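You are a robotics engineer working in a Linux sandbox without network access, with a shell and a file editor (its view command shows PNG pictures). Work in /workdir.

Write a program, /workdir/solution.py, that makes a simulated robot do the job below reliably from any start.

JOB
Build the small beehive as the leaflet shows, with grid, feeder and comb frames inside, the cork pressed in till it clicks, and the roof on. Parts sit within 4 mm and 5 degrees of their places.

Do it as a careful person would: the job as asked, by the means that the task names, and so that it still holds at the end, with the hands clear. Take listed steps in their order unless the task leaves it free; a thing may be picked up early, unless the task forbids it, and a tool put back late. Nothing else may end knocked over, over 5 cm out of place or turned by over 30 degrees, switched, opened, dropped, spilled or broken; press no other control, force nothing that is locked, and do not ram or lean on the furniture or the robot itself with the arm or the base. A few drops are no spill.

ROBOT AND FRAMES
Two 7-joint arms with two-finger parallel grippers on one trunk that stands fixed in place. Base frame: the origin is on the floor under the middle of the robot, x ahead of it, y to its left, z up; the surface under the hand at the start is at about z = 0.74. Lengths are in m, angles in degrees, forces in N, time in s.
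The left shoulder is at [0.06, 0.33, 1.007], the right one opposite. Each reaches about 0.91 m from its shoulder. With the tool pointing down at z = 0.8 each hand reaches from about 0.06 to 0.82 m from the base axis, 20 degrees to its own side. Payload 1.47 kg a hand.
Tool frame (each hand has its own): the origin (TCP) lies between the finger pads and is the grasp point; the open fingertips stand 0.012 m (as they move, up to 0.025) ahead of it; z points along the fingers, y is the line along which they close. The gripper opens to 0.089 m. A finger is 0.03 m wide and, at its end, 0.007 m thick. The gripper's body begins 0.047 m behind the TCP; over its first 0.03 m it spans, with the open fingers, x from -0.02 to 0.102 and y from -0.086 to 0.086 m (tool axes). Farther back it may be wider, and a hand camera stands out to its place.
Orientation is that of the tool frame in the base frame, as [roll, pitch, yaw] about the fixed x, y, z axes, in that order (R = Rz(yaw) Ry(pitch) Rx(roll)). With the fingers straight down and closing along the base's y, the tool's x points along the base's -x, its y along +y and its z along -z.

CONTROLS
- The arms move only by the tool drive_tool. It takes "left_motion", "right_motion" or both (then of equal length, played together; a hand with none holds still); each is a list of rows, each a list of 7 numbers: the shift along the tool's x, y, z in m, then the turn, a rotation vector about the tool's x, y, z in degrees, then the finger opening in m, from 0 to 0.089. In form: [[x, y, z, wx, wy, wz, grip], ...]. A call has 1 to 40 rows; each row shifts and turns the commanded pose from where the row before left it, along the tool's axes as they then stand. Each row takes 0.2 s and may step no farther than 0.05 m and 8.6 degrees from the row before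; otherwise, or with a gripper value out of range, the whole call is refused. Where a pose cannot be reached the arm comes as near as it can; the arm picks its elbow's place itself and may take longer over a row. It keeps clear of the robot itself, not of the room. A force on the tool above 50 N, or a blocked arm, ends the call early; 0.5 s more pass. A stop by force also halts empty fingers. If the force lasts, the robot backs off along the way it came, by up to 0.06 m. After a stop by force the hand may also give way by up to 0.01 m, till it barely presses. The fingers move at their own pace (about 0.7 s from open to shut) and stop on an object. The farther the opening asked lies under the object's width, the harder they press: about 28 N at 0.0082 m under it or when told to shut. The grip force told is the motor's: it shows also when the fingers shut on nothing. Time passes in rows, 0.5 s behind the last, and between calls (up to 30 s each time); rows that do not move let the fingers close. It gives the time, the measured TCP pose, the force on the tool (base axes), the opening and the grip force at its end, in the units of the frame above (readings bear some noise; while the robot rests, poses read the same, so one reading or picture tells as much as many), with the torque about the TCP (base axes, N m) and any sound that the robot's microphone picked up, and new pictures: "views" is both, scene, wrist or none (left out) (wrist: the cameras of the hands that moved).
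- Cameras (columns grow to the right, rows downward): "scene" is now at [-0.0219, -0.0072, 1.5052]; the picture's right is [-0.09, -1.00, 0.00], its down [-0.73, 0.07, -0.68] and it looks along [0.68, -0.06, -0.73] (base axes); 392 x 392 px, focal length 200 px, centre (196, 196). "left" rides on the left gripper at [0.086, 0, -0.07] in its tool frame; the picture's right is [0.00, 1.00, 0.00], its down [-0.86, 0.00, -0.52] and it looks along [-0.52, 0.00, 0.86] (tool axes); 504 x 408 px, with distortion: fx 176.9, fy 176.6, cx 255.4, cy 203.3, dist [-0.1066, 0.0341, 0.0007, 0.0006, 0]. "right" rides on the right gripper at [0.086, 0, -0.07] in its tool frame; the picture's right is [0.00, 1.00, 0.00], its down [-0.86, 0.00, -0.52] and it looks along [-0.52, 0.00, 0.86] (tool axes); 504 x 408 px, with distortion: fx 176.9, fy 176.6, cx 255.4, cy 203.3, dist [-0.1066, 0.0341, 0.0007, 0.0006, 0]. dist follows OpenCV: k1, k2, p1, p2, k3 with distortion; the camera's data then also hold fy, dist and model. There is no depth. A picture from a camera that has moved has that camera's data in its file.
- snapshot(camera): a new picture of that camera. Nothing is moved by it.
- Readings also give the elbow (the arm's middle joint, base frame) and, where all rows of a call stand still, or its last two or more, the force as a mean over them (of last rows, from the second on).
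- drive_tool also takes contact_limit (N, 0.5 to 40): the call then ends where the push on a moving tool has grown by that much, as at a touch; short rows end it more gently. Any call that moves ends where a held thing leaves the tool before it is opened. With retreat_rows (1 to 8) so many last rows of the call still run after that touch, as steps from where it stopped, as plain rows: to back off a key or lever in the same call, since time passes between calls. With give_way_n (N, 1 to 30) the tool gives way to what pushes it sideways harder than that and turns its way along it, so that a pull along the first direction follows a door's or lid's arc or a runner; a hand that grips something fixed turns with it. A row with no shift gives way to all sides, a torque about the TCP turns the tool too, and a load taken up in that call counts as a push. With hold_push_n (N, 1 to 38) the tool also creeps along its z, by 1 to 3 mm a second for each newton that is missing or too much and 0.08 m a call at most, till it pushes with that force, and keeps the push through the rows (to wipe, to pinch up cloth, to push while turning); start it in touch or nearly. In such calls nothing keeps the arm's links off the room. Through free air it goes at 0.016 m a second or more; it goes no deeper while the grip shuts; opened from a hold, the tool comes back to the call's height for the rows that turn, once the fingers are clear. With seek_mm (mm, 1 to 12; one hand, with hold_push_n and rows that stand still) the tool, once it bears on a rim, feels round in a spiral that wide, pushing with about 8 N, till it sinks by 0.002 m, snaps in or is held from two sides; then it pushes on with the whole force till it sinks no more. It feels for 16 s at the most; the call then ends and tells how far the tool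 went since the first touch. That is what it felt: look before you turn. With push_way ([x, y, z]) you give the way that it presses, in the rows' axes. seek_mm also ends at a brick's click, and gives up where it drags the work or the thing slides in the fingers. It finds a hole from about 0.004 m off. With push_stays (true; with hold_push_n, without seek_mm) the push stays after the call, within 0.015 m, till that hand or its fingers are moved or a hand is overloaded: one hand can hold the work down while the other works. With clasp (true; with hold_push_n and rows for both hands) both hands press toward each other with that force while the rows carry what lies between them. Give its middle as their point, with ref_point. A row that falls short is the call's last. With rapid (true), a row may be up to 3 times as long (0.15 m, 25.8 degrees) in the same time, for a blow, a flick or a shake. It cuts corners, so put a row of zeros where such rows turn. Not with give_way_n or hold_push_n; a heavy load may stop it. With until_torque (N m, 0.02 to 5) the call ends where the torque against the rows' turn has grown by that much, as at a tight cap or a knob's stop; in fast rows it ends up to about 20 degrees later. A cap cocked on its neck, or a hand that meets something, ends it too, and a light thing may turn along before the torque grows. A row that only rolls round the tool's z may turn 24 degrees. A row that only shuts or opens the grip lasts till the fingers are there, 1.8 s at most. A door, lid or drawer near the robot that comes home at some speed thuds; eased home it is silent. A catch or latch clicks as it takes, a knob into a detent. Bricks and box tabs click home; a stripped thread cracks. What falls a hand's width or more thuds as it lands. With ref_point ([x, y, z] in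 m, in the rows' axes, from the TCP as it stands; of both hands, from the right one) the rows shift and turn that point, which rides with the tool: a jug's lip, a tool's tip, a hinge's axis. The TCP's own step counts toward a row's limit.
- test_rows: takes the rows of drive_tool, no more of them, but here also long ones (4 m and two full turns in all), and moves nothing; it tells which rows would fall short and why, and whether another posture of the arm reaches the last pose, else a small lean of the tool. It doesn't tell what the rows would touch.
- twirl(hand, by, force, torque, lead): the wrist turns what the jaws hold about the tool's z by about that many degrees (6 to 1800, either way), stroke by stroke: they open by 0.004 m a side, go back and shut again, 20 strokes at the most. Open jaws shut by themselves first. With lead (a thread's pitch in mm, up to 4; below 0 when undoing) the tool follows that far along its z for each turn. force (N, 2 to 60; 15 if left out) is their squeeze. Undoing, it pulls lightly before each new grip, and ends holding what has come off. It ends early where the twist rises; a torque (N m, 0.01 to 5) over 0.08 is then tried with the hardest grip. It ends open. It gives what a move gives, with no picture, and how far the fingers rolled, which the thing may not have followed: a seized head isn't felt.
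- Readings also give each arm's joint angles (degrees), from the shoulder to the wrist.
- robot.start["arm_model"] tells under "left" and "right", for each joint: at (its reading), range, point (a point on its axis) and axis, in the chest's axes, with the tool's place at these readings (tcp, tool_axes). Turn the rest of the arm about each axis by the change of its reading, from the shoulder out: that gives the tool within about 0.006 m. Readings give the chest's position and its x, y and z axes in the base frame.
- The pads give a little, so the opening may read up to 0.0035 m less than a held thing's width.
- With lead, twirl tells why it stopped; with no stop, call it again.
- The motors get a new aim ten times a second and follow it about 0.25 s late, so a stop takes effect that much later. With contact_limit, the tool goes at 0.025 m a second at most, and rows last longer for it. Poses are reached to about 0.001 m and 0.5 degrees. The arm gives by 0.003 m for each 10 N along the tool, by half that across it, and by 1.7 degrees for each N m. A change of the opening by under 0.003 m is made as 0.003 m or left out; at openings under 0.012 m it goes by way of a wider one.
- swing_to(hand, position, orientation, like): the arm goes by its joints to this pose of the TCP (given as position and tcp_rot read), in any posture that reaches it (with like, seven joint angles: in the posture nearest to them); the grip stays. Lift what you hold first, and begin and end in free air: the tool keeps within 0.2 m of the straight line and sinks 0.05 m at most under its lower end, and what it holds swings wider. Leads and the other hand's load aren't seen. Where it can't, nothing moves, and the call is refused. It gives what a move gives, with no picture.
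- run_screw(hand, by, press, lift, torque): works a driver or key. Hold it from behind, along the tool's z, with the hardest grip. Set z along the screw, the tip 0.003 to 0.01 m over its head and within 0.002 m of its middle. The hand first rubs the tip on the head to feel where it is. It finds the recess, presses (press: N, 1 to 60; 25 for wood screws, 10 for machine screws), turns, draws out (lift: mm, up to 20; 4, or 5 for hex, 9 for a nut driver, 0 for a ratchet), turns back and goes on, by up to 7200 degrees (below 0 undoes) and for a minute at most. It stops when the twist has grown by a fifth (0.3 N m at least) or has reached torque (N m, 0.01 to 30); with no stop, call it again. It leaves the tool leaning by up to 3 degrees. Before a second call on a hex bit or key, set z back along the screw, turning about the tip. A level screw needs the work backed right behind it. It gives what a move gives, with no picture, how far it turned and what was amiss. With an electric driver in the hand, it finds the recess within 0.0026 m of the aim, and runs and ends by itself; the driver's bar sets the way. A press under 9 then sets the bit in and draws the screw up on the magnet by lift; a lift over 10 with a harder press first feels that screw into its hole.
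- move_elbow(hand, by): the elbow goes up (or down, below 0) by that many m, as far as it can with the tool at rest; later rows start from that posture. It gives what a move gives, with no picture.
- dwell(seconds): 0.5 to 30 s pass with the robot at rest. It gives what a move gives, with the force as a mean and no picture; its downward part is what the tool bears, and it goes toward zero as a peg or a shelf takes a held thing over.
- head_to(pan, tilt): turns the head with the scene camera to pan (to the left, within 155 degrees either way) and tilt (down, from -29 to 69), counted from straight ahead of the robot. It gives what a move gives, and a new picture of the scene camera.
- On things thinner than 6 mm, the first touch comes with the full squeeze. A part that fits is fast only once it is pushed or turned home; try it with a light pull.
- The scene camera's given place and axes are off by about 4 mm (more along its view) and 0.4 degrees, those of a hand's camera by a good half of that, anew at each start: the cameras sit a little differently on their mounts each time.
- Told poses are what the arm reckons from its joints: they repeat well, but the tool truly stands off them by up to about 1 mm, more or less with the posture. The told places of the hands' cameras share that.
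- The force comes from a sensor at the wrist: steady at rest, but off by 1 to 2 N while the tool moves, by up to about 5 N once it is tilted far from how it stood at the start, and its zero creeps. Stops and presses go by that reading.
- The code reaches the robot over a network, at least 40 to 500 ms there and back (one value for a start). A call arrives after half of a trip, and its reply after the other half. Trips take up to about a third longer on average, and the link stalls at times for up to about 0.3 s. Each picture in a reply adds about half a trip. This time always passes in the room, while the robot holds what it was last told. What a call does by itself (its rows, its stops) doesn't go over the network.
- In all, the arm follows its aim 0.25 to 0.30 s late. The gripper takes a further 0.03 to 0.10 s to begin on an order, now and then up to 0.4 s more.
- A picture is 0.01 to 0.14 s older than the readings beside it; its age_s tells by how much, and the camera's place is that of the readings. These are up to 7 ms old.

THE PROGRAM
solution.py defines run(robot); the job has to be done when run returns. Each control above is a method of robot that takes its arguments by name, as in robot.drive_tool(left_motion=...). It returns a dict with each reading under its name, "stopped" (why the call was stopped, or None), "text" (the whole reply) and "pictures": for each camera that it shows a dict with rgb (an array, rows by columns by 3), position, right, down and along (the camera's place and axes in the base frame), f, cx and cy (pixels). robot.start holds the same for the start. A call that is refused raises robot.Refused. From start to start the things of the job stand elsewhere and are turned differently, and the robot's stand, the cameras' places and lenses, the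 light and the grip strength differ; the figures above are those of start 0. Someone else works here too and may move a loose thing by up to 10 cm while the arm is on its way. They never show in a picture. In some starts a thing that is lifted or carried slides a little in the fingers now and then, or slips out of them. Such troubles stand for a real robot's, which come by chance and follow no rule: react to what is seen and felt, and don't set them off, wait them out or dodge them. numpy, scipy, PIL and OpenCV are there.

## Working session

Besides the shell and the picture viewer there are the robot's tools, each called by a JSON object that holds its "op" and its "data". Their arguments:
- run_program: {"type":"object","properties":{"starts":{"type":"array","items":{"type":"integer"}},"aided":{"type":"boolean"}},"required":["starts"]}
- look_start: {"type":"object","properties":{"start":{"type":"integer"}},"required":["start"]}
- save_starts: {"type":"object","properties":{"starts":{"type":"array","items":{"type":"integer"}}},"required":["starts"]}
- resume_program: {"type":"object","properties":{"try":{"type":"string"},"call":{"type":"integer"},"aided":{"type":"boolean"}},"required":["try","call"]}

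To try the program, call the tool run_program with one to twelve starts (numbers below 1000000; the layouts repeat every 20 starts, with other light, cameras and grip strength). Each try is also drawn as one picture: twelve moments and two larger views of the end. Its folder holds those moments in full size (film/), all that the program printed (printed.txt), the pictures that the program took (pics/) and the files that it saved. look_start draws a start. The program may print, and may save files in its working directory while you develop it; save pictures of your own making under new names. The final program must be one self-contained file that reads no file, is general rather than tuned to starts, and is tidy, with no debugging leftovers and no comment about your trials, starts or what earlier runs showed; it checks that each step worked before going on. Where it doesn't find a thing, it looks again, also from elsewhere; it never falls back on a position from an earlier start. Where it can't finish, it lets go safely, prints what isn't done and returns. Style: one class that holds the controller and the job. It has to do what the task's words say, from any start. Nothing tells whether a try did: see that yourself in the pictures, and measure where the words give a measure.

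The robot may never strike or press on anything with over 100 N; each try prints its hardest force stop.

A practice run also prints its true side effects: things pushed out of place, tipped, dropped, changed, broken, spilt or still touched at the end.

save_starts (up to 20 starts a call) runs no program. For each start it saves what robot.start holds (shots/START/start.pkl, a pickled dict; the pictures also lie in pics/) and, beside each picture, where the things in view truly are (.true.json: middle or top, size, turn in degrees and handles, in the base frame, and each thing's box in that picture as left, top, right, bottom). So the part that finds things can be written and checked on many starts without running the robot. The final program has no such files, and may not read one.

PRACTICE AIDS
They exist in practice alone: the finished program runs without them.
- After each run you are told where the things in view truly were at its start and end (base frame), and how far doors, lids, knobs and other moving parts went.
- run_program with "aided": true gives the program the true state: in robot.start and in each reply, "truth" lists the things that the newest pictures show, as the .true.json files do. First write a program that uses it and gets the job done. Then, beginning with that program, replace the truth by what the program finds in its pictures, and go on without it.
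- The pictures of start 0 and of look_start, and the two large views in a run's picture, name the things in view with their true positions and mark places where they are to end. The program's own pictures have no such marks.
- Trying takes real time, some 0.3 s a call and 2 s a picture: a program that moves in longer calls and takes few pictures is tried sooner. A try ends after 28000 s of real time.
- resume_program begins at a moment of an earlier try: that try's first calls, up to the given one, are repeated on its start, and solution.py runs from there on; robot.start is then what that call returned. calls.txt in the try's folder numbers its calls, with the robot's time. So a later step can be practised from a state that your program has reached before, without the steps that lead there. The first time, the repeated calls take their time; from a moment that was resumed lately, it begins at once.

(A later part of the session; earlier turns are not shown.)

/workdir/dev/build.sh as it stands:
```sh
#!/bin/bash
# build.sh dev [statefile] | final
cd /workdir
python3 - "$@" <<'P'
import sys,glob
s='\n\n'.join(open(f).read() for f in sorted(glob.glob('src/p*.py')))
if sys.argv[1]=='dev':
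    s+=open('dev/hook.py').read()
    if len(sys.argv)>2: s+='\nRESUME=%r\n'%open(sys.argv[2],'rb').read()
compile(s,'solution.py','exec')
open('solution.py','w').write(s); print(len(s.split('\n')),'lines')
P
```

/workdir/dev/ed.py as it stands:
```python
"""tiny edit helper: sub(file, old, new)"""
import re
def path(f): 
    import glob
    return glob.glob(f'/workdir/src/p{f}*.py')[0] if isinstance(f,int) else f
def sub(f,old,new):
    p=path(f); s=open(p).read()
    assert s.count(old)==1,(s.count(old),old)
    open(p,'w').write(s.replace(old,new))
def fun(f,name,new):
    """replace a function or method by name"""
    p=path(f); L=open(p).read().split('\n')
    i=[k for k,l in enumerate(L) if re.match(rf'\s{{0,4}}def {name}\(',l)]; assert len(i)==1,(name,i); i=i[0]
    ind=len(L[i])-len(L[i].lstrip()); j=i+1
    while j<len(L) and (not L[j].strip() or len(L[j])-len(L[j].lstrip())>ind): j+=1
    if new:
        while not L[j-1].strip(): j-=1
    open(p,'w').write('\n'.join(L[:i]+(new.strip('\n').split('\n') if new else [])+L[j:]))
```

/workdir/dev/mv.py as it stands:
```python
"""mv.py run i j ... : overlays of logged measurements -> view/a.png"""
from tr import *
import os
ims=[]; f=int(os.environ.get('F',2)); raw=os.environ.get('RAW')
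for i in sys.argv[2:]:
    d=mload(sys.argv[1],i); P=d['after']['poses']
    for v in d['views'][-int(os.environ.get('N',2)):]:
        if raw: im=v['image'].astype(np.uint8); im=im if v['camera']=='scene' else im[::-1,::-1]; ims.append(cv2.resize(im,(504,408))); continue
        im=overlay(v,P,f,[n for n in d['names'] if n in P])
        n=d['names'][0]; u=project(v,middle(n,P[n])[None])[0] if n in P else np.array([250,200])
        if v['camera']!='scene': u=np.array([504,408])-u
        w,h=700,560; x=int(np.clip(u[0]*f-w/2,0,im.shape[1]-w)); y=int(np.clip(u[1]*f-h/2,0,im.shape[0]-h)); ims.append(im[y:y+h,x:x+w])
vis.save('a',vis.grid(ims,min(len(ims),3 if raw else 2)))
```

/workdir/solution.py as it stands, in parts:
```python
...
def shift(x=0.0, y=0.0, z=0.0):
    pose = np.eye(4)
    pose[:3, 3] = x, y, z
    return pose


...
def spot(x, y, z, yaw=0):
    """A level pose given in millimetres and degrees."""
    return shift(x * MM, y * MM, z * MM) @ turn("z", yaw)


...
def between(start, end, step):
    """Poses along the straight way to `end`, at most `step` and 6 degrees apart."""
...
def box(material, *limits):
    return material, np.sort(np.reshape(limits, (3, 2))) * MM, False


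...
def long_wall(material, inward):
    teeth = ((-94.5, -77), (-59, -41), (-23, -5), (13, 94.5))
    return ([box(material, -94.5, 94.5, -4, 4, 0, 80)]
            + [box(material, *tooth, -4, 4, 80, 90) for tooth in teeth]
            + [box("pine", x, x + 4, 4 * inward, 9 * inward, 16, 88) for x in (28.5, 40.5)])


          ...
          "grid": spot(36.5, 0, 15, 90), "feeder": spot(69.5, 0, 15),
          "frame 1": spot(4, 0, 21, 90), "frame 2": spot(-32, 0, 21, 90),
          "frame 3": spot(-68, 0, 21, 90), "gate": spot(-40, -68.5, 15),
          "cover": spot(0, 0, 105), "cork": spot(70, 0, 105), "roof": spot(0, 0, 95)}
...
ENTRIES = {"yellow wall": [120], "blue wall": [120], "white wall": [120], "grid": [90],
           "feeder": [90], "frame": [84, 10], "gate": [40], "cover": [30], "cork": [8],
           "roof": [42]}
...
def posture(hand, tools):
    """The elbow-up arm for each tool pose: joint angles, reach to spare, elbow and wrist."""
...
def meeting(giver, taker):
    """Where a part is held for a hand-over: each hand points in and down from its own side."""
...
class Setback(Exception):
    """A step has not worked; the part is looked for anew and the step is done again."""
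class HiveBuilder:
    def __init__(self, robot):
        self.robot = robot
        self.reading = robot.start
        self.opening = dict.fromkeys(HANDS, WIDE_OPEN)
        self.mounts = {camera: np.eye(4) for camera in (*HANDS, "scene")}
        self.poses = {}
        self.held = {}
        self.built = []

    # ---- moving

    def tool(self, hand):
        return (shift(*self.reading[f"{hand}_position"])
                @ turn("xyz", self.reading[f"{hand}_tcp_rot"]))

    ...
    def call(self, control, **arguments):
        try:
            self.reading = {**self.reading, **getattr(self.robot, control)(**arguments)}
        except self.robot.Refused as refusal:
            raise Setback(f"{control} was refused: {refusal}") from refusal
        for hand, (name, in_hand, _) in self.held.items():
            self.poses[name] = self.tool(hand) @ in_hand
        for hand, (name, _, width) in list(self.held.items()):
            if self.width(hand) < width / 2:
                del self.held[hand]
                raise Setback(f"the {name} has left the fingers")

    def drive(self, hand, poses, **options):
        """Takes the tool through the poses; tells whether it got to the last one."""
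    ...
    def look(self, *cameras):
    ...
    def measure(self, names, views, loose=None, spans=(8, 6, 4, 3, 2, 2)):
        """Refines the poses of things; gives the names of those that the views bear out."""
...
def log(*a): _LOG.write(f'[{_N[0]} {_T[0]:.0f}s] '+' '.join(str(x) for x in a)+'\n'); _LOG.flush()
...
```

View /workdir/view/a.png

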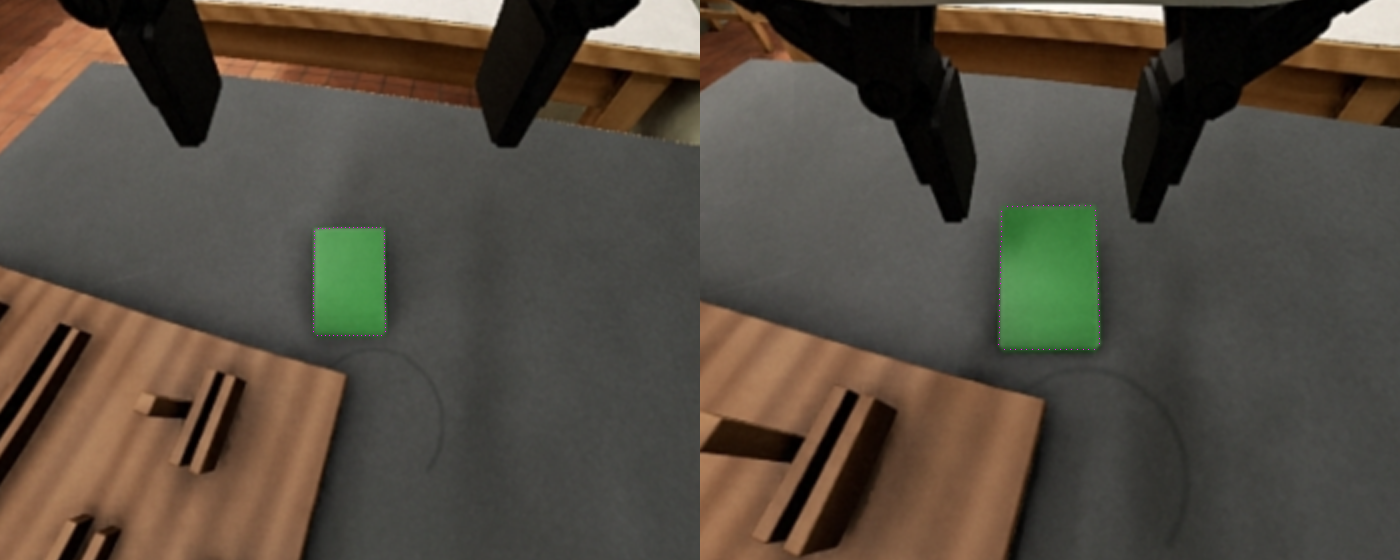

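```bash
cd /workdir/dev; cat > /tmp/e.py <<'E'
from ed import *
sub(1,'''"frame 1": spot(4, 0, 21, 90), "frame 2": spot(-32, 0, 21, 90),
          "frame 3": spot(-68, 0, 21, 90)''','''"frame 1": spot(4, 0, 23, 90), "frame 2": spot(-32, 0, 23, 90),
          "frame 3": spot(-68, 0, 23, 90)''')
sub(1,'''-4, 4, 0, 80)]
            + [box(material, *tooth, -4, 4, 80, 90)''','''-4, 4, 0, 81)]
            + [box(material, *tooth, -4, 4, 81, 90)''')
sub(3,'"frame": [84, 10]','"frame": [82, 8]')
sub(4,'''            self.reading = {**self.reading, **getattr(self.robot, control)(**arguments)}
        except self.robot.Refused as refusal:
            raise Setback(f"{control} was refused: {refusal}") from refusal
''','''            reply = getattr(self.robot, control)(**arguments)
        except self.robot.Refused as refusal:
            raise Setback(f"{control} was refused: {refusal}") from refusal
        self.reading = {**self.reading, **reply}
        self.sounds += str(reply.get("heard", ""))
''')
sub(4,'''        self.built = []
''','''        self.built = []
        self.sounds = ""
''')
E
python3 /tmp/e.py 2>&1 || PYTHONPATH=. python3 /tmp/e.py
cat > x1.py <<'E'

def _ho(self,name,giver,taker):
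    goal=meeting(giver,taker)@giver.pose
    log('joints',self.reading[giver.hand+'_joint angles'],posture(giver.hand,goal)['joints'].round())
    way=between(self.tool(giver.hand),shift(*(goal[:3,3]-self.tool(giver.hand)[:3,3]))@self.tool(giver.hand),0.02)
    self.measure([name],self.look(giver.hand))
    for i in range(0,len(way),6):
        self.drive(giver.hand,way[i:i+6]); self.measure([name],self.look(giver.hand))
    _ho0(self,name,giver,taker)
_ho0=HiveBuilder.hand_over; HiveBuilder.hand_over=_ho
_in0=HiveBuilder.install
def _in(self,step):
    try: _in0(self,step)
    except Setback:
        if self.held: raise
HiveBuilder.install=_in
E
cd ..; dev/build.sh dev runs/010_start6/state176.pkl; cat dev/x1.py >> solution.py; sed -n 360,366p runs/010_start6/calls.txt
```

```text
Traceback (most recent call last):
  File "/tmp/e.py", line 1, in <module>
    from ed import *
ModuleNotFoundError: No module named 'ed'
1312 lines
360 695.0 s snapshot
361 697.8 s drive_tool
362 702.2 s swing_to
363 706.1 s drive_tool
364 707.5 s drive_tool
365 710.3 s swing_to
366 713.6 s drive_tool
```

{"op": "resume_program", "data": {"try": "010_start6", "call": 362, "aided": true}}

```text
start 6: the program ran to its end; ended at 1182 s after 305 calls; force stops 0; side effects: none; picture: runs/011_start6/film.png
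truly, at the start (base frame, m): hive floor middle [0.539, -0.063, 0.807], turned -88.0 degrees; yellow hive wall middle [0.523, 0.192, 0.8], turned -91.0 degrees; blue hive wall middle [0.586, 0.191, 0.8], turned -91.0 degrees; white hive wall middle [0.455, 0.306, 0.8], turned -91.0 degrees; white hive wall middle [0.454, 0.158, 0.8], turned -91.0 degrees; red queen grid middle [0.389, 0.307, 0.799], turned -91.0 degrees; comb frame middle [0.388, 0.159, 0.796], turned -91.0 degrees; comb frame middle [0.323, 0.308, 0.796], turned -91.0 degrees; comb frame middle [0.322, 0.16, 0.796], turned -91.0 degrees; green entrance gate middle [0.608, 0.437, 0.745], turned -167.0 degrees; bee feeder middle [0.333, -0.021, 0.782], turned 15.0 degrees; inner cover middle [0.414, -0.36, 0.753], turned -71.0 degrees; hive roof middle [0.687, -0.375, 0.775], turned 178.0 degrees; cork middle [0.385, -0.178, 0.752], turned -20.0 degrees; panel board middle [0.454, 0.232, 0.771], turned -91.0 degrees; leaflet middle [0.778, -0.041, 0.873], turned -90.0 degrees
truly, at the end (base frame, m): hive floor middle [0.539, -0.064, 0.807], turned -87.0 degrees; yellow hive wall middle [0.49, -0.067, 0.8], turned -87.0 degrees; white hive wall middle [0.549, 0.039, 0.8], turned 3.0 degrees; green entrance gate middle [0.473, -0.028, 0.788], turned -87.0 degrees; hive roof middle [0.554, -0.063, 0.87], turned 93.0 degrees; leaflet middle [0.778, -0.041, 0.873], turned -90.0 degrees; panel board middle [0.454, 0.232, 0.771], turned -91.0 degrees
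the gate does not go in
the gate has left the fingers
```

```bash
cd /workdir; grep -v '   \.' runs/011*/log.txt | cut -c1-260
```

```text
[0 0s] STEP gate cpu 0
[0 0s]  plan gate 4.4 left w44 lean0 (0.0 14.3 47.9 85.5 85.5 -57.1) right w18 lean0 (-0.0 -24.6 76.8 -123.4 123.4 8.1)
[5 711s]  m1 l | gate 1.00 (0.8 -1.1 -0.3 -0.8 0.4 -0.7)
[8 715s]  m2 l | gate 1.00 (0.4 1.1 0.2 0.7 -0.2 -0.3)
[10 719s]  took gate w 0.0439 force 28.3
[12 723s] joints [-12.4, 17.0, 1.9, 79.7, -2.0, 83.9, -86.3] [ 30. -13.   0. 127.  40.  53. 101.]
[13 723s]  m3 l | gate 0.97 (-0.7 -0.4 0.4 0.3 -0.3 -0.2)
[15 725s]  m4 l | gate 0.96 (-0.1 0.8 -0.5 0.2 -0.2 -0.1)
[17 727s]  m5 l | gate 0.92 (0.4 -0.6 0.1 -1.2 -0.1 -0.0)
[19 729s]  m6 l | gate 0.86 (-0.5 0.5 -0.7 1.1 0.1 -0.1)
[21 731s]  m7 l | gate 0.87 (-0.1 0.0 0.5 0.1 -0.1 -0.1)
[26 742s]  m8 lr | gate 0.88 (0.2 -0.4 0.2 -0.1 0.3 0.0)
[30 745s]  m9 lr | gate 0.81 (-0.0 -0.1 -0.0 -0.2 -0.0 -0.1)
[32 749s]  took gate w 0.0179 force 28.0
[42 773s]  m10 rl | gate 0.82 (-1.0 -0.9 -0.1 -0.3 0.1 -0.1) | hive 0.86 (0.6 -0.2 0.0 0.0 0.0 -0.2)
[42 773s]  m11 rl | yellow wall 0.82 (1.1 -0.0 0.0 0.1 -0.0 0.1) | hive 0.86 (0.0 -0.0 0.0 0.0 0.0 0.0) | gate 0.82 (0.0 0.0 0.1 0.0 0.0 -0.2)
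[45 779s]  lower gate from (-0.5 -0.7 43.9 -0.3 0.4 -0.4) to (-0.4 0.8 39.9 0.2 -0.1 0.2) F [-0.9, 0.0, 0.8]
[48 780s]  m12 rl | gate 0.79 (-0.3 -0.4 0.0 0.6 0.0 -0.2) | hive 0.84 (-0.1 0.1 0.0 0.0 0.0 -0.1)
[48 780s]  m13 rl | yellow wall 0.84 (0.4 0.1 -0.0 0.1 -0.0 0.1) | hive 0.84 (0.0 -0.0 0.0 0.0 0.0 -0.0) | gate 0.78 (0.0 0.0 0.1 0.0 0.0 -0.2)
[51 784s]  lower gate from (0.4 0.6 43.5 0.3 -0.4 -0.2) to (0.4 0.0 40.1 -0.2 0.2 0.2) F [-0.5, 0.3, 0.7]
[54 785s]  m14 rl | gate 0.75 (-0.3 -0.3 1.1 0.6 -0.0 -0.1) | hive 0.83 (0.2 -0.4 0.0 0.0 0.0 0.0)
[54 785s]  m15 rl | yellow wall 0.78 (-0.2 -0.0 0.0 0.1 -0.0 0.1) | hive 0.83 (-0.0 0.0 0.0 0.0 0.0 0.0) | gate 0.74 (0.1 0.0 0.0 0.1 -0.0 -0.1)
[57 789s]  lower gate from (0.1 -1.0 43.7 0.1 0.3 -0.1) to (-0.0 2.0 38.6 0.4 -0.0 -0.3) F [-0.2, 0.4, 0.8]
[60 790s]  m16 rl | gate 0.73 (-0.4 -0.5 0.2 0.4 -0.0 -0.1) | hive 0.82 (0.1 0.2 0.0 0.0 0.0 0.0)
[60 790s]  m17 rl | yellow wall 0.81 (0.1 0.1 0.0 0.0 -0.0 0.1) | hive 0.82 (-0.0 0.0 0.0 0.0 0.0 -0.0) | gate 0.74 (0.1 0.1 0.0 0.1 -0.0 -0.1)
[63 794s]  lower gate from (0.9 0.6 41.7 0.3 -0.5 -0.0) to (-0.2 -0.0 40.1 -0.1 0.1 -0.1) F [-0.3, 0.4, 0.7]
[66 795s]  m18 rl | gate 0.78 (-0.3 -0.5 0.1 0.3 -0.1 -0.0) | hive 0.85 (-0.1 0.1 0.0 0.0 0.0 0.0)
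[66 795s]  m19 rl | yellow wall 0.81 (0.0 0.1 -0.0 0.0 0.0 0.1) | hive 0.84 (0.0 -0.0 0.0 0.0 0.0 -0.0) | gate 0.79 (0.1 0.1 0.1 -0.0 -0.1 -0.0)
[69 799s]  lower gate from (0.2 -0.0 42.5 0.0 0.0 0.3) to (-0.7 1.1 40.0 0.2 0.2 -0.2) F [-0.5, 0.5, 0.6]
[72 800s]  m20 rl | gate 0.76 (-0.3 0.9 0.3 1.9 -0.1 0.0) | hive 0.85 (-0.4 -0.3 0.0 0.0 0.0 -0.0)
[72 800s]  m21 rl | yellow wall 0.82 (-0.2 -0.1 0.0 0.1 -0.0 -0.0) | hive 0.85 (0.0 -0.0 0.0 0.0 0.0 -0.0) | gate 0.75 (0.1 -0.0 0.0 0.1 -0.1 0.0)
[75 805s]  lower gate from (-0.2 0.1 43.2 0.1 0.3 0.3) to (-0.5 0.2 39.6 -0.2 -0.0 -0.2) F [-0.4, 0.4, 0.4]
[78 806s]  m22 rl | gate 0.73 (-0.4 -0.5 0.2 0.4 -0.1 0.1) | hive 0.83 (0.3 0.3 0.0 0.0 0.0 -0.0)
[78 806s]  m23 rl | yellow wall 0.78 (-0.0 0.1 -0.0 0.0 0.0 0.0) | hive 0.84 (-0.0 -0.0 0.0 0.0 0.0 0.0) | gate 0.73 (0.1 0.1 0.0 0.0 -0.1 0.0)
[81 810s]  lower gate from (0.1 0.4 43.0 0.2 -0.1 -0.0) to (-0.9 1.1 37.7 0.1 0.3 0.0) F [-0.2, 0.3, 0.5]
[84 811s]  m24 rl | gate 0.77 (-0.5 -0.4 0.2 1.0 -0.0 0.1) | hive 0.85 (0.1 -0.5 0.0 0.0 0.0 0.1)
[84 811s]  m25 rl | yellow wall 0.82 (-0.0 0.1 0.0 0.0 -0.0 0.0) | hive 0.84 (-0.0 0.0 0.0 0.0 0.0 0.0) | gate 0.78 (0.1 0.0 0.0 0.0 -0.1 0.0)
[87 815s]  lower gate from (-0.3 -0.4 40.4 -0.0 -0.1 0.0) to (-0.6 1.3 40.2 0.2 0.3 0.1) F [-0.5, 0.2, 0.4]
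[90 816s]  m26 rl | gate 0.75 (-0.4 -0.8 0.7 0.8 -0.0 0.1) | hive 0.83 (0.1 0.1 0.0 0.0 0.0 -0.0)
[90 816s]  m27 rl | yellow wall 0.82 (-0.1 0.0 0.0 0.1 0.0 -0.0) | hive 0.83 (0.0 0.0 0.0 0.0 0.0 -0.0) | gate 0.72 (0.1 -0.1 0.1 0.1 -0.0 0.0)
[93 820s]  lower gate from (-0.3 -0.4 42.6 0.1 0.2 -0.2) to (-0.8 1.4 39.1 0.4 0.4 -0.0) F [0.0, 0.3, 1.0]
[96 821s]  m28 rl | gate 0.79 (-0.4 -0.4 0.2 0.7 -0.0 0.0) | hive 0.83 (-0.0 0.1 0.0 0.0 0.0 0.1)
[96 821s]  m29 rl | yellow wall 0.78 (0.1 0.1 0.0 0.0 0.0 -0.0) | hive 0.83 (0.0 -0.0 0.0 0.0 0.0 -0.0) | gate 0.78 (0.1 0.1 -0.0 0.2 -0.0 -0.0)
[99 825s]  lower gate from (0.5 -0.2 42.6 0.1 -0.1 -0.1) to (0.2 -0.1 39.7 0.1 -0.1 -0.1) F [-0.5, 0.4, 0.2]
[100 826s] SETBACK the gate does not go in
[105 843s]   ! heard: thud / stopped (right hand): the held thing left the tool; the commanded pose is now the measured one ['heard']
[105 843s] SETBACK the gate has left the fingers
[130 888s]  find m30 gate True (622.7 -632.5 746.4 62.9 21.2 32.4) 0.98
[130 888s]  plan gate 4.4 right w44 lean0 (0.0 14.3 47.9 85.5 -85.5 57.1) left w18 lean0 (-0.0 -24.6 76.8 -123.4 123.4 8.1)
[133 897s]  m31 r | gate 0.72 (0.8 0.4 2.2 0.4 0.0 0.3)
[136 900s]  m32 r | gate 0.82 (-0.1 -0.8 -0.3 0.1 0.0 0.1)
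[138 905s]  took gate w 0.0439 force 28.0
[140 909s] joints [-28.1, 40.1, -0.3, 44.8, -0.4, 93.8, 24.6] [ 30. -13.  -0. 127.  40.  53. -79.]
[141 909s]  m33 r | gate 0.77 (-0.1 -1.1 0.3 -0.4 -0.1 -0.1)
[143 911s]  m34 r | gate 0.74 (-0.0 1.2 -2.0 3.9 0.0 -0.0)
[145 913s]  m35 r | gate 0.73 (-0.1 0.2 -1.0 0.4 -0.1 -0.0)
[147 915s]  m36 r | gate 0.74 (0.3 -0.2 0.6 -0.1 -0.2 -0.0)
[149 917s]  m37 r | gate 0.95 (-0.6 0.4 -0.0 0.7 0.2 -0.0)
[151 919s]  m38 r | gate 0.93 (0.0 0.2 -0.1 -0.0 0.2 0.1)
[153 920s]  m39 r | gate 0.78 (-0.1 -0.1 0.1 -0.5 -0.0 -0.0)
[158 929s]  m40 rl | gate 0.92 (0.5 0.2 -0.4 0.4 -0.3 -0.0)
[162 933s]  m41 rl | gate 0.87 (-0.0 0.1 0.2 -0.1 -0.0 0.0)
[164 937s]  took gate w 0.0179 force 27.9
[174 962s]  m42 lr | gate 0.85 (-2.0 0.4 -1.0 -0.3 -0.0 -0.0) | hive 0.82 (-0.6 1.0 0.0 0.0 0.0 -0.0)
[174 962s]  m43 lr | yellow wall 0.87 (0.2 0.5 0.0 -0.0 -0.0 -0.2) | hive 0.80 (-0.0 -0.0 0.0 0.0 0.0 0.0) | gate 0.84 (0.1 0.3 -0.2 -0.1 -0.0 -0.2)
[177 967s]  lower gate from (0.4 0.8 43.9 -0.0 0.1 0.5) to (0.6 -0.4 40.5 -0.0 -0.4 -0.1) F [0.1, -0.8, 0.6]
[180 968s]  m44 lr | gate 0.78 (-2.1 0.3 -0.7 -0.2 0.1 0.1) | hive 0.77 (0.1 -0.2 0.0 0.0 0.0 -0.0)
[180 968s]  m45 lr | yellow wall 0.82 (0.2 0.2 0.0 0.0 -0.0 -0.1) | hive 0.77 (0.0 0.0 0.0 0.0 0.0 -0.0) | gate 0.81 (-0.0 0.3 -0.2 -0.1 0.0 -0.1)
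[183 972s]  lower gate from (0.0 0.7 42.5 -0.1 0.1 0.2) to (0.1 -0.2 40.3 0.1 0.0 0.1) F [-0.1, -0.9, 0.7]
[186 973s]  m46 lr | gate 0.84 (-1.9 -0.0 -0.8 -0.5 0.1 0.1) | hive 0.78 (0.2 0.2 0.0 0.0 0.0 -0.0)
[186 973s]  m47 lr | yellow wall 0.82 (0.1 0.2 -0.0 0.0 0.0 -0.0) | hive 0.79 (-0.0 0.0 0.0 0.0 0.0 0.0) | gate 0.83 (-0.0 0.3 -0.0 -0.0 0.0 -0.1)
[189 978s]  lower gate from (-0.3 0.1 43.6 0.5 -0.4 -0.1) to (-0.0 1.1 35.5 0.2 0.2 0.3) F [0.0, -0.8, 0.5]
[192 978s]  m48 lr | gate 0.91 (-2.0 1.4 -0.9 0.4 -0.0 0.2) | hive 0.71 (-0.3 0.2 0.0 0.0 0.0 0.2)
[192 978s]  m49 lr | yellow wall 0.79 (0.0 0.2 0.0 0.0 0.0 0.0) | hive 0.72 (0.0 0.0 0.0 0.0 0.0 0.0) | gate 0.93 (0.0 0.5 -0.2 -0.1 -0.0 0.0)
[195 982s]  lower gate from (0.4 -0.0 40.0 0.2 0.0 -0.0) to (0.4 0.2 39.9 0.4 0.2 0.0) F [0.0, -0.7, 0.6]
[198 983s]  m50 lr | gate 0.87 (-1.6 1.0 -0.7 0.2 -0.0 0.1) | hive 0.81 (0.2 -0.7 0.0 0.0 0.0 0.0)
[198 983s]  m51 lr | yellow wall 0.81 (0.1 -0.2 -0.0 0.1 -0.0 -0.1) | hive 0.80 (0.0 0.0 0.0 0.0 0.0 -0.0) | gate 0.86 (0.0 0.4 -0.5 -0.3 -0.1 -0.1)
[201 988s]  lower gate from (0.1 0.2 43.0 -0.2 0.2 -0.2) to (-0.2 0.1 39.6 -0.0 -0.0 0.3) F [-0.1, -0.8, 0.4]
[204 988s]  m52 lr | gate 0.90 (-2.1 0.6 -0.8 -0.1 0.0 0.2) | hive 0.79 (-0.1 -0.1 0.0 0.0 0.0 -0.0)
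[204 988s]  m53 lr | yellow wall 0.84 (-0.0 0.2 -0.0 0.0 0.0 -0.0) | hive 0.78 (-0.0 0.0 0.0 0.0 0.0 -0.0) | gate 0.90 (0.0 0.2 -0.1 -0.0 0.0 0.1)
[207 993s]  lower gate from (0.0 0.3 42.7 0.1 -0.1 0.1) to (0.7 -0.3 39.8 0.1 -0.0 -0.3) F [0.0, -0.8, 0.4]
[210 994s]  m54 lr | gate 0.91 (-2.0 1.0 -0.6 0.3 0.0 0.2) | hive 0.80 (-0.1 -0.1 0.0 0.0 0.0 0.0)
[210 994s]  m55 lr | yellow wall 0.84 (-0.1 -0.0 0.0 0.0 0.0 0.0) | hive 0.80 (-0.0 -0.0 0.0 0.0 0.0 -0.0) | gate 0.90 (0.0 0.2 -0.2 -0.1 -0.0 0.1)
[213 1001s]  lower gate from (-0.0 -0.2 43.0 -0.1 -0.0 -0.1) to (-0.3 0.4 0.4 -0.0 -0.0 -0.1) F [-0.3, -0.8, 0.3]
[217 1004s]  m56 lr | gate 0.77 (-0.2 -0.8 0.9 0.1 -0.1 0.0) | hive 0.76 (-0.2 -0.1 0.0 0.0 0.0 0.1)
[219 1012s] INPLACE gate True (2.0 0.2 1.3 0.1 -0.2 -0.2)
[219 1012s] STEP cover cpu 19
[219 1012s]  plan cover 0.2 right w22 lean0 (0.0 0.0 35.5 127.3 127.3 -0.0)
[225 1026s]  m57 r | cover 0.88 (1.0 1.0 -0.0 0.0 0.0 0.1)
[228 1030s]  m58 r | cover 0.72 (-0.2 0.0 -0.0 0.0 0.0 -0.0)
[230 1033s]  took cover w 0.0221 force 27.8
[237 1044s]  m59 rl | cover 0.83 (0.9 -0.2 0.0 -0.2 0.5 -0.0) | hive 0.85 (1.6 -0.6 0.0 0.0 0.0 -0.0)
[240 1050s]  lower cover from (-0.8 0.3 34.1 0.3 0.2 0.3) to (0.1 -1.0 15.6 -0.2 -0.5 -0.1) F [-1.0, 0.6, 0.6]
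[243 1051s]  m60 rl | cover 0.77 (1.4 -1.8 0.4 1.3 0.2 -0.2) | hive 0.88 (0.3 0.0 0.0 0.0 0.0 0.1)
[246 1057s]  lower cover from (0.6 0.3 18.3 -0.1 -0.2 -0.2) to (-0.1 -0.2 -1.3 0.3 -0.3 0.2) F [-0.8, 0.6, 0.7]
[250 1060s]  m61 rl | cover 0.91 (-0.4 0.5 0.1 -0.3 0.2 0.0) | hive 0.88 (-0.1 0.4 0.0 0.0 0.0 0.1)
[251 1065s] INPLACE cover True (-0.3 -0.1 -1.2 -0.1 -0.0 0.2)
[251 1065s] STEP cork cpu 21
[251 1065s]  plan cork 0.3 left w29 lean0 (-0.0 0.0 36.7 0.0 180.0 0.0)
[257 1082s]  m62 l | cork 0.89 (0.5 -0.0 0.0 0.0 0.0 0.0)
[260 1086s]  m63 l | cork 0.66 (0.3 0.7 0.0 0.0 0.0 0.0)
[262 1089s]  took cork w 0.0283 force 27.6
[270 1109s]  m64 lr | cork 0.72 (-1.0 0.2 0.3 -0.0 0.7 0.0) | hive 0.80 (-1.0 1.8 0.0 0.0 0.0 0.1)
[270 1109s]  m65 lr | cover 0.79 (-0.1 -0.3 0.0 -0.0 -0.0 -0.0) | hive 0.80 (0.0 -0.0 0.0 0.0 0.0 0.0) | cork 0.73 (-0.0 -0.1 0.2 -0.0 -0.0 0.0)
[273 1114s]  lower cork from (0.3 0.2 11.6 0.3 -0.3 0.2) to (-0.3 -0.3 6.0 -0.2 0.3 -0.3) F [-0.2, -0.9, 1.0]
[274 1122s]   ! the left tool went since the first touch: [0.0007, 0.0023, -0.0103] / heard: snap / stopped in row 10 (left hand): it sank and bears again, or is held from two sides; the commanded pose is now the measured one ['the left tool went since the fir
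[278 1125s]  m66 lr | cork 0.72 (-0.1 -0.2 2.6 0.0 -1.1 0.0) | hive 0.77 (0.1 -0.3 0.0 0.0 0.0 0.0)
[279 1130s] INPLACE cork False (-4.0 -2.2 -1.6 -0.1 1.1 0.4)
[279 1130s] STEP roof cpu 26
[279 1130s]  plan roof 0.0 right w18 lean0 (0.0 -0.0 78.0 -180.0 0.0 0.0)
[285 1145s]  m67 r | roof 0.95 (1.2 -0.1 0.0 0.0 0.0 -0.1)
[288 1148s]  m68 r | roof 0.62 (-0.3 -1.2 0.0 0.0 0.0 -0.0)
[290 1152s]  took roof w 0.02 force 27.4
[297 1167s]  m69 rl | roof 0.66 (-0.2 -0.5 0.0 -0.0 0.1 0.3) | hive 0.96 (0.0 -1.7 0.0 0.0 0.0 -0.3)
[300 1175s]  lower roof from (0.5 0.0 45.9 0.0 -0.3 -0.1) to (-0.2 0.3 -2.1 -0.2 -0.0 -0.1) F [-0.6, 1.0, -0.8]
[304 1178s]  m70 rl | roof 0.80 (-0.3 -0.8 -0.7 0.2 -0.0 0.2) | hive 0.95 (0.4 -0.7 0.0 0.0 0.0 0.1)
[305 1182s] INPLACE roof True (-0.9 0.2 -2.8 0.1 -0.1 0.0)
[305 1182s] END ['yellow wall', 'blue wall', 'white wall 1', 'white wall 2', 'grid', 'feeder', 'frame 1', 'frame 2', 'frame 3', 'gate', 'cover', 'cork', 'roof'] cpu 27
```

View /workdir/runs/011_start6/film.png

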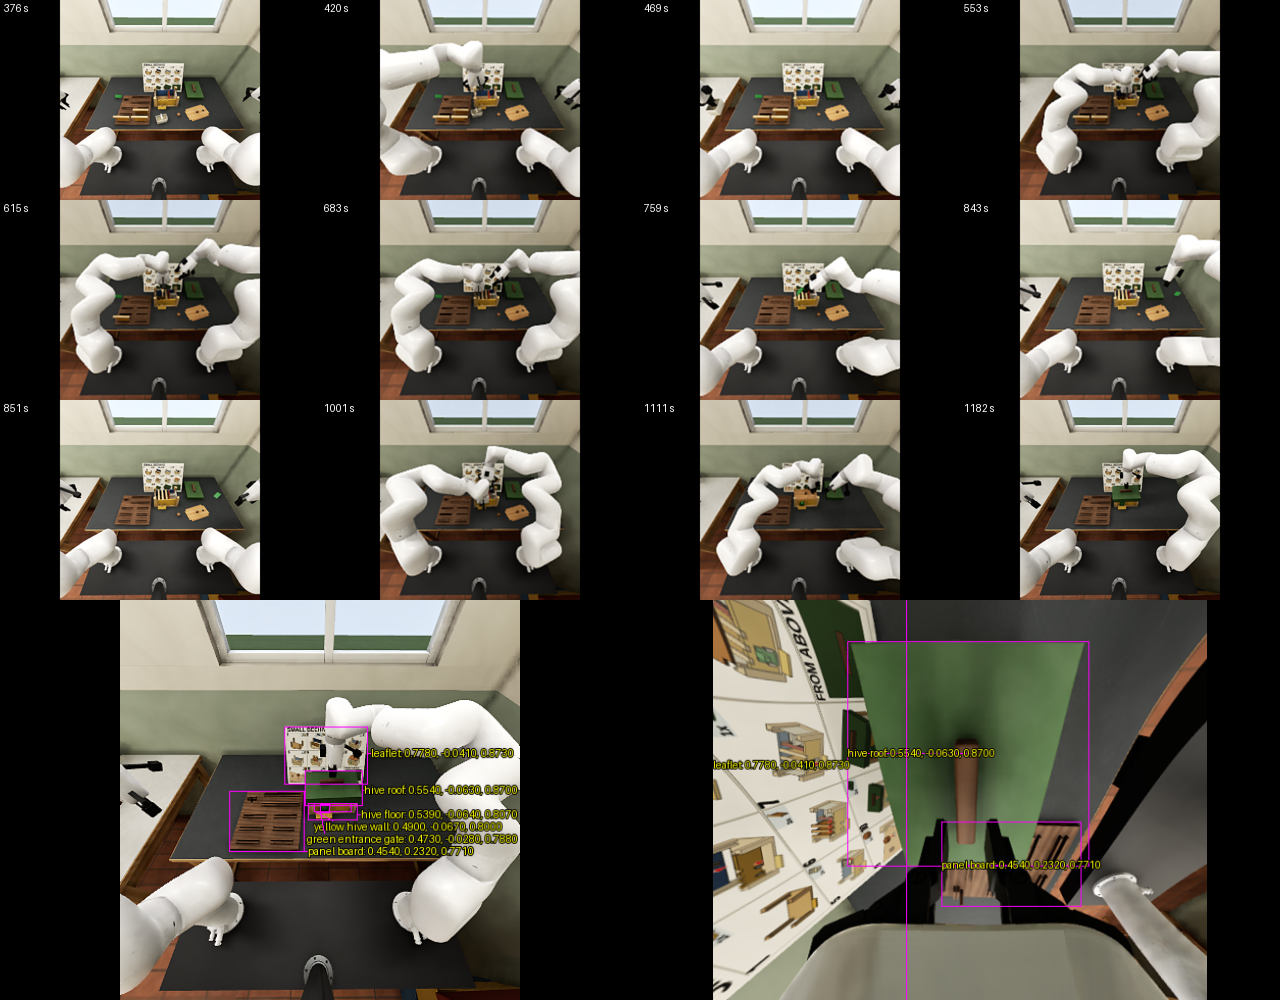

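```bash
cd /workdir; L=runs/011_start6/log.txt; grep -E '^\[(100|101|102|103|104|105|271|272|273|274|275|276|298|299|300|301|302|238|239|240|246) ' $L | cut -c1-330; cd dev; N=2 F=3 python3 mv.py 011_start6 12 52
```

```text
[100 826s]    . drive r 1  [0.4576, -0.0296, 0.8794] F [-0.8, 0.3, -0.3] M [-0.04, -0.11, 0.0] w 0.0179
[100 826s] SETBACK the gate does not go in
[101 829s]    . drive l 10  [0.5439, 0.0129, 1.0603] F [0.2, -0.3, 1.4] M [0.05, -0.07, -0.03] w 0.0888
[102 833s]    . swing l 0  [0.2997, 0.5202, 1.0591] F [0.4, -0.5, 0.8] M [0.1, 0.09, -0.01] w 0.0888
[103 836s]    . drive r 10  [0.458, -0.0295, 1.0593] F [-0.4, 0.6, -0.2] M [-0.08, -0.04, -0.01] w 0.0179
[104 840s]    . swing r 0  [0.3002, -0.52, 1.0595] F [-0.2, 0.6, 0.0] M [-0.09, -0.02, 0.0] w 0.0179
[105 843s]    . swing r 0  [0.4561, -0.3351, 1.071] F [0.1, 3.8, -0.3] M [-0.36, -0.02, 0.02] w 0.0
[105 843s]   ! heard: thud / stopped (right hand): the held thing left the tool; the commanded pose is now the measured one ['heard']
[105 843s] SETBACK the gate has left the fingers
[238 1047s]    . drive r 4 {'contact_limit': 5} [0.5536, -0.064, 0.919] F [-0.7, 0.5, -0.9] M [-0.08, -0.1, 0.0] w 0.0221
[239 1048s]    . drive r 1 {'contact_limit': 5} [0.5542, -0.063, 0.9159] F [-0.5, 0.7, -0.7] M [-0.1, -0.07, 0.01] w 0.0221
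[240 1050s]    . drive r 18 {'contact_limit': 4} [0.5532, -0.0635, 0.8974] F [-1.0, 0.6, 0.6] M [-0.02, -0.09, 0.02] w 0.0221
[240 1050s]    . ! stopped in row 12 (right hand): the force on the tool changed by as much as was asked []
[240 1050s]  lower cover from (-0.8 0.3 34.1 0.3 0.2 0.3) to (0.1 -1.0 15.6 -0.2 -0.5 -0.1) F [-1.0, 0.6, 0.6]
[246 1057s]    . drive r 9 {'contact_limit': 4} [0.5585, -0.0625, 0.88] F [-0.8, 0.6, 0.7] M [-0.06, -0.11, 0.02] w 0.0221
[246 1057s]    . ! stopped in row 9 (right hand): the force on the tool changed by as much as was asked []
[246 1057s]  lower cover from (0.6 0.3 18.3 -0.1 -0.2 -0.2) to (-0.1 -0.2 -1.3 0.3 -0.3 0.2) F [-0.8, 0.6, 0.7]
[271 1111s]    . drive l 5 {'contact_limit': 5} [0.5572, -0.1322, 0.8976] F [-0.3, -0.9, 0.5] M [0.15, -0.04, -0.03] w 0.0283
[272 1112s]    . drive l 1 {'contact_limit': 5} [0.5567, -0.1318, 0.8932] F [-0.2, -0.8, 0.7] M [0.13, -0.02, -0.03] w 0.0283
[273 1114s]    . drive l 13 {'contact_limit': 4} [0.5568, -0.1315, 0.8876] F [-0.2, -0.9, 1.0] M [0.14, 0.0, -0.02] w 0.0283
[273 1114s]    . ! stopped in row 9 (left hand): the force on the tool changed by as much as was asked []
[273 1114s]  lower cork from (0.3 0.2 11.6 0.3 -0.3 0.2) to (-0.3 -0.3 6.0 -0.2 0.3 -0.3) F [-0.2, -0.9, 1.0]
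[274 1122s]    . drive l 10 {'hold_push_n': 37, 'seek_mm': 3} [0.5578, -0.1293, 0.8773] F [-0.6, -0.4, 2.2] M [0.23, -0.05, -0.01] w 0.0283
[274 1122s]   ! the left tool went since the first touch: [0.0007, 0.0023, -0.0103] / heard: snap / stopped in row 10 (left hand): it sank and bears again, or is held from two sides; the commanded pose is now the measured one ['the left tool went since the first touch', 'heard']
[275 1123s]    . drive l 1  [0.5579, -0.1293, 0.8772] F [-0.1, -1.1, 0.3] M [0.17, 0.0, -0.02] w 0.0363
[276 1125s]    . drive l 7  [0.5586, -0.1293, 0.9261] F [0.0, -0.8, 0.4] M [0.13, 0.02, -0.03] w 0.0363
[298 1169s]    . drive r 3 {'contact_limit': 5} [0.5534, -0.062, 0.9707] F [-0.7, 0.7, -2.9] M [-0.09, -0.1, 0.01] w 0.02
[299 1170s]    . drive r 1 {'contact_limit': 5} [0.5533, -0.0618, 0.9676] F [-0.4, 0.5, -2.7] M [-0.05, -0.06, 0.01] w 0.02
[300 1175s]    . drive r 20 {'contact_limit': 4} [0.5539, -0.0615, 0.9196] F [-0.6, 1.0, -0.8] M [-0.3, 0.04, -0.01] w 0.02
[300 1175s]  lower roof from (0.5 0.0 45.9 0.0 -0.3 -0.1) to (-0.2 0.3 -2.1 -0.2 -0.0 -0.1) F [-0.6, 1.0, -0.8]
[301 1176s]    . drive r 1  [0.554, -0.0616, 0.9192] F [-0.6, 0.7, -0.1] M [-0.1, -0.08, 0.0] w 0.0276
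[302 1178s]    . drive r 7  [0.5536, -0.0616, 0.9684] F [-0.8, 0.8, -0.1] M [-0.11, -0.1, 0.0] w 0.0276
```

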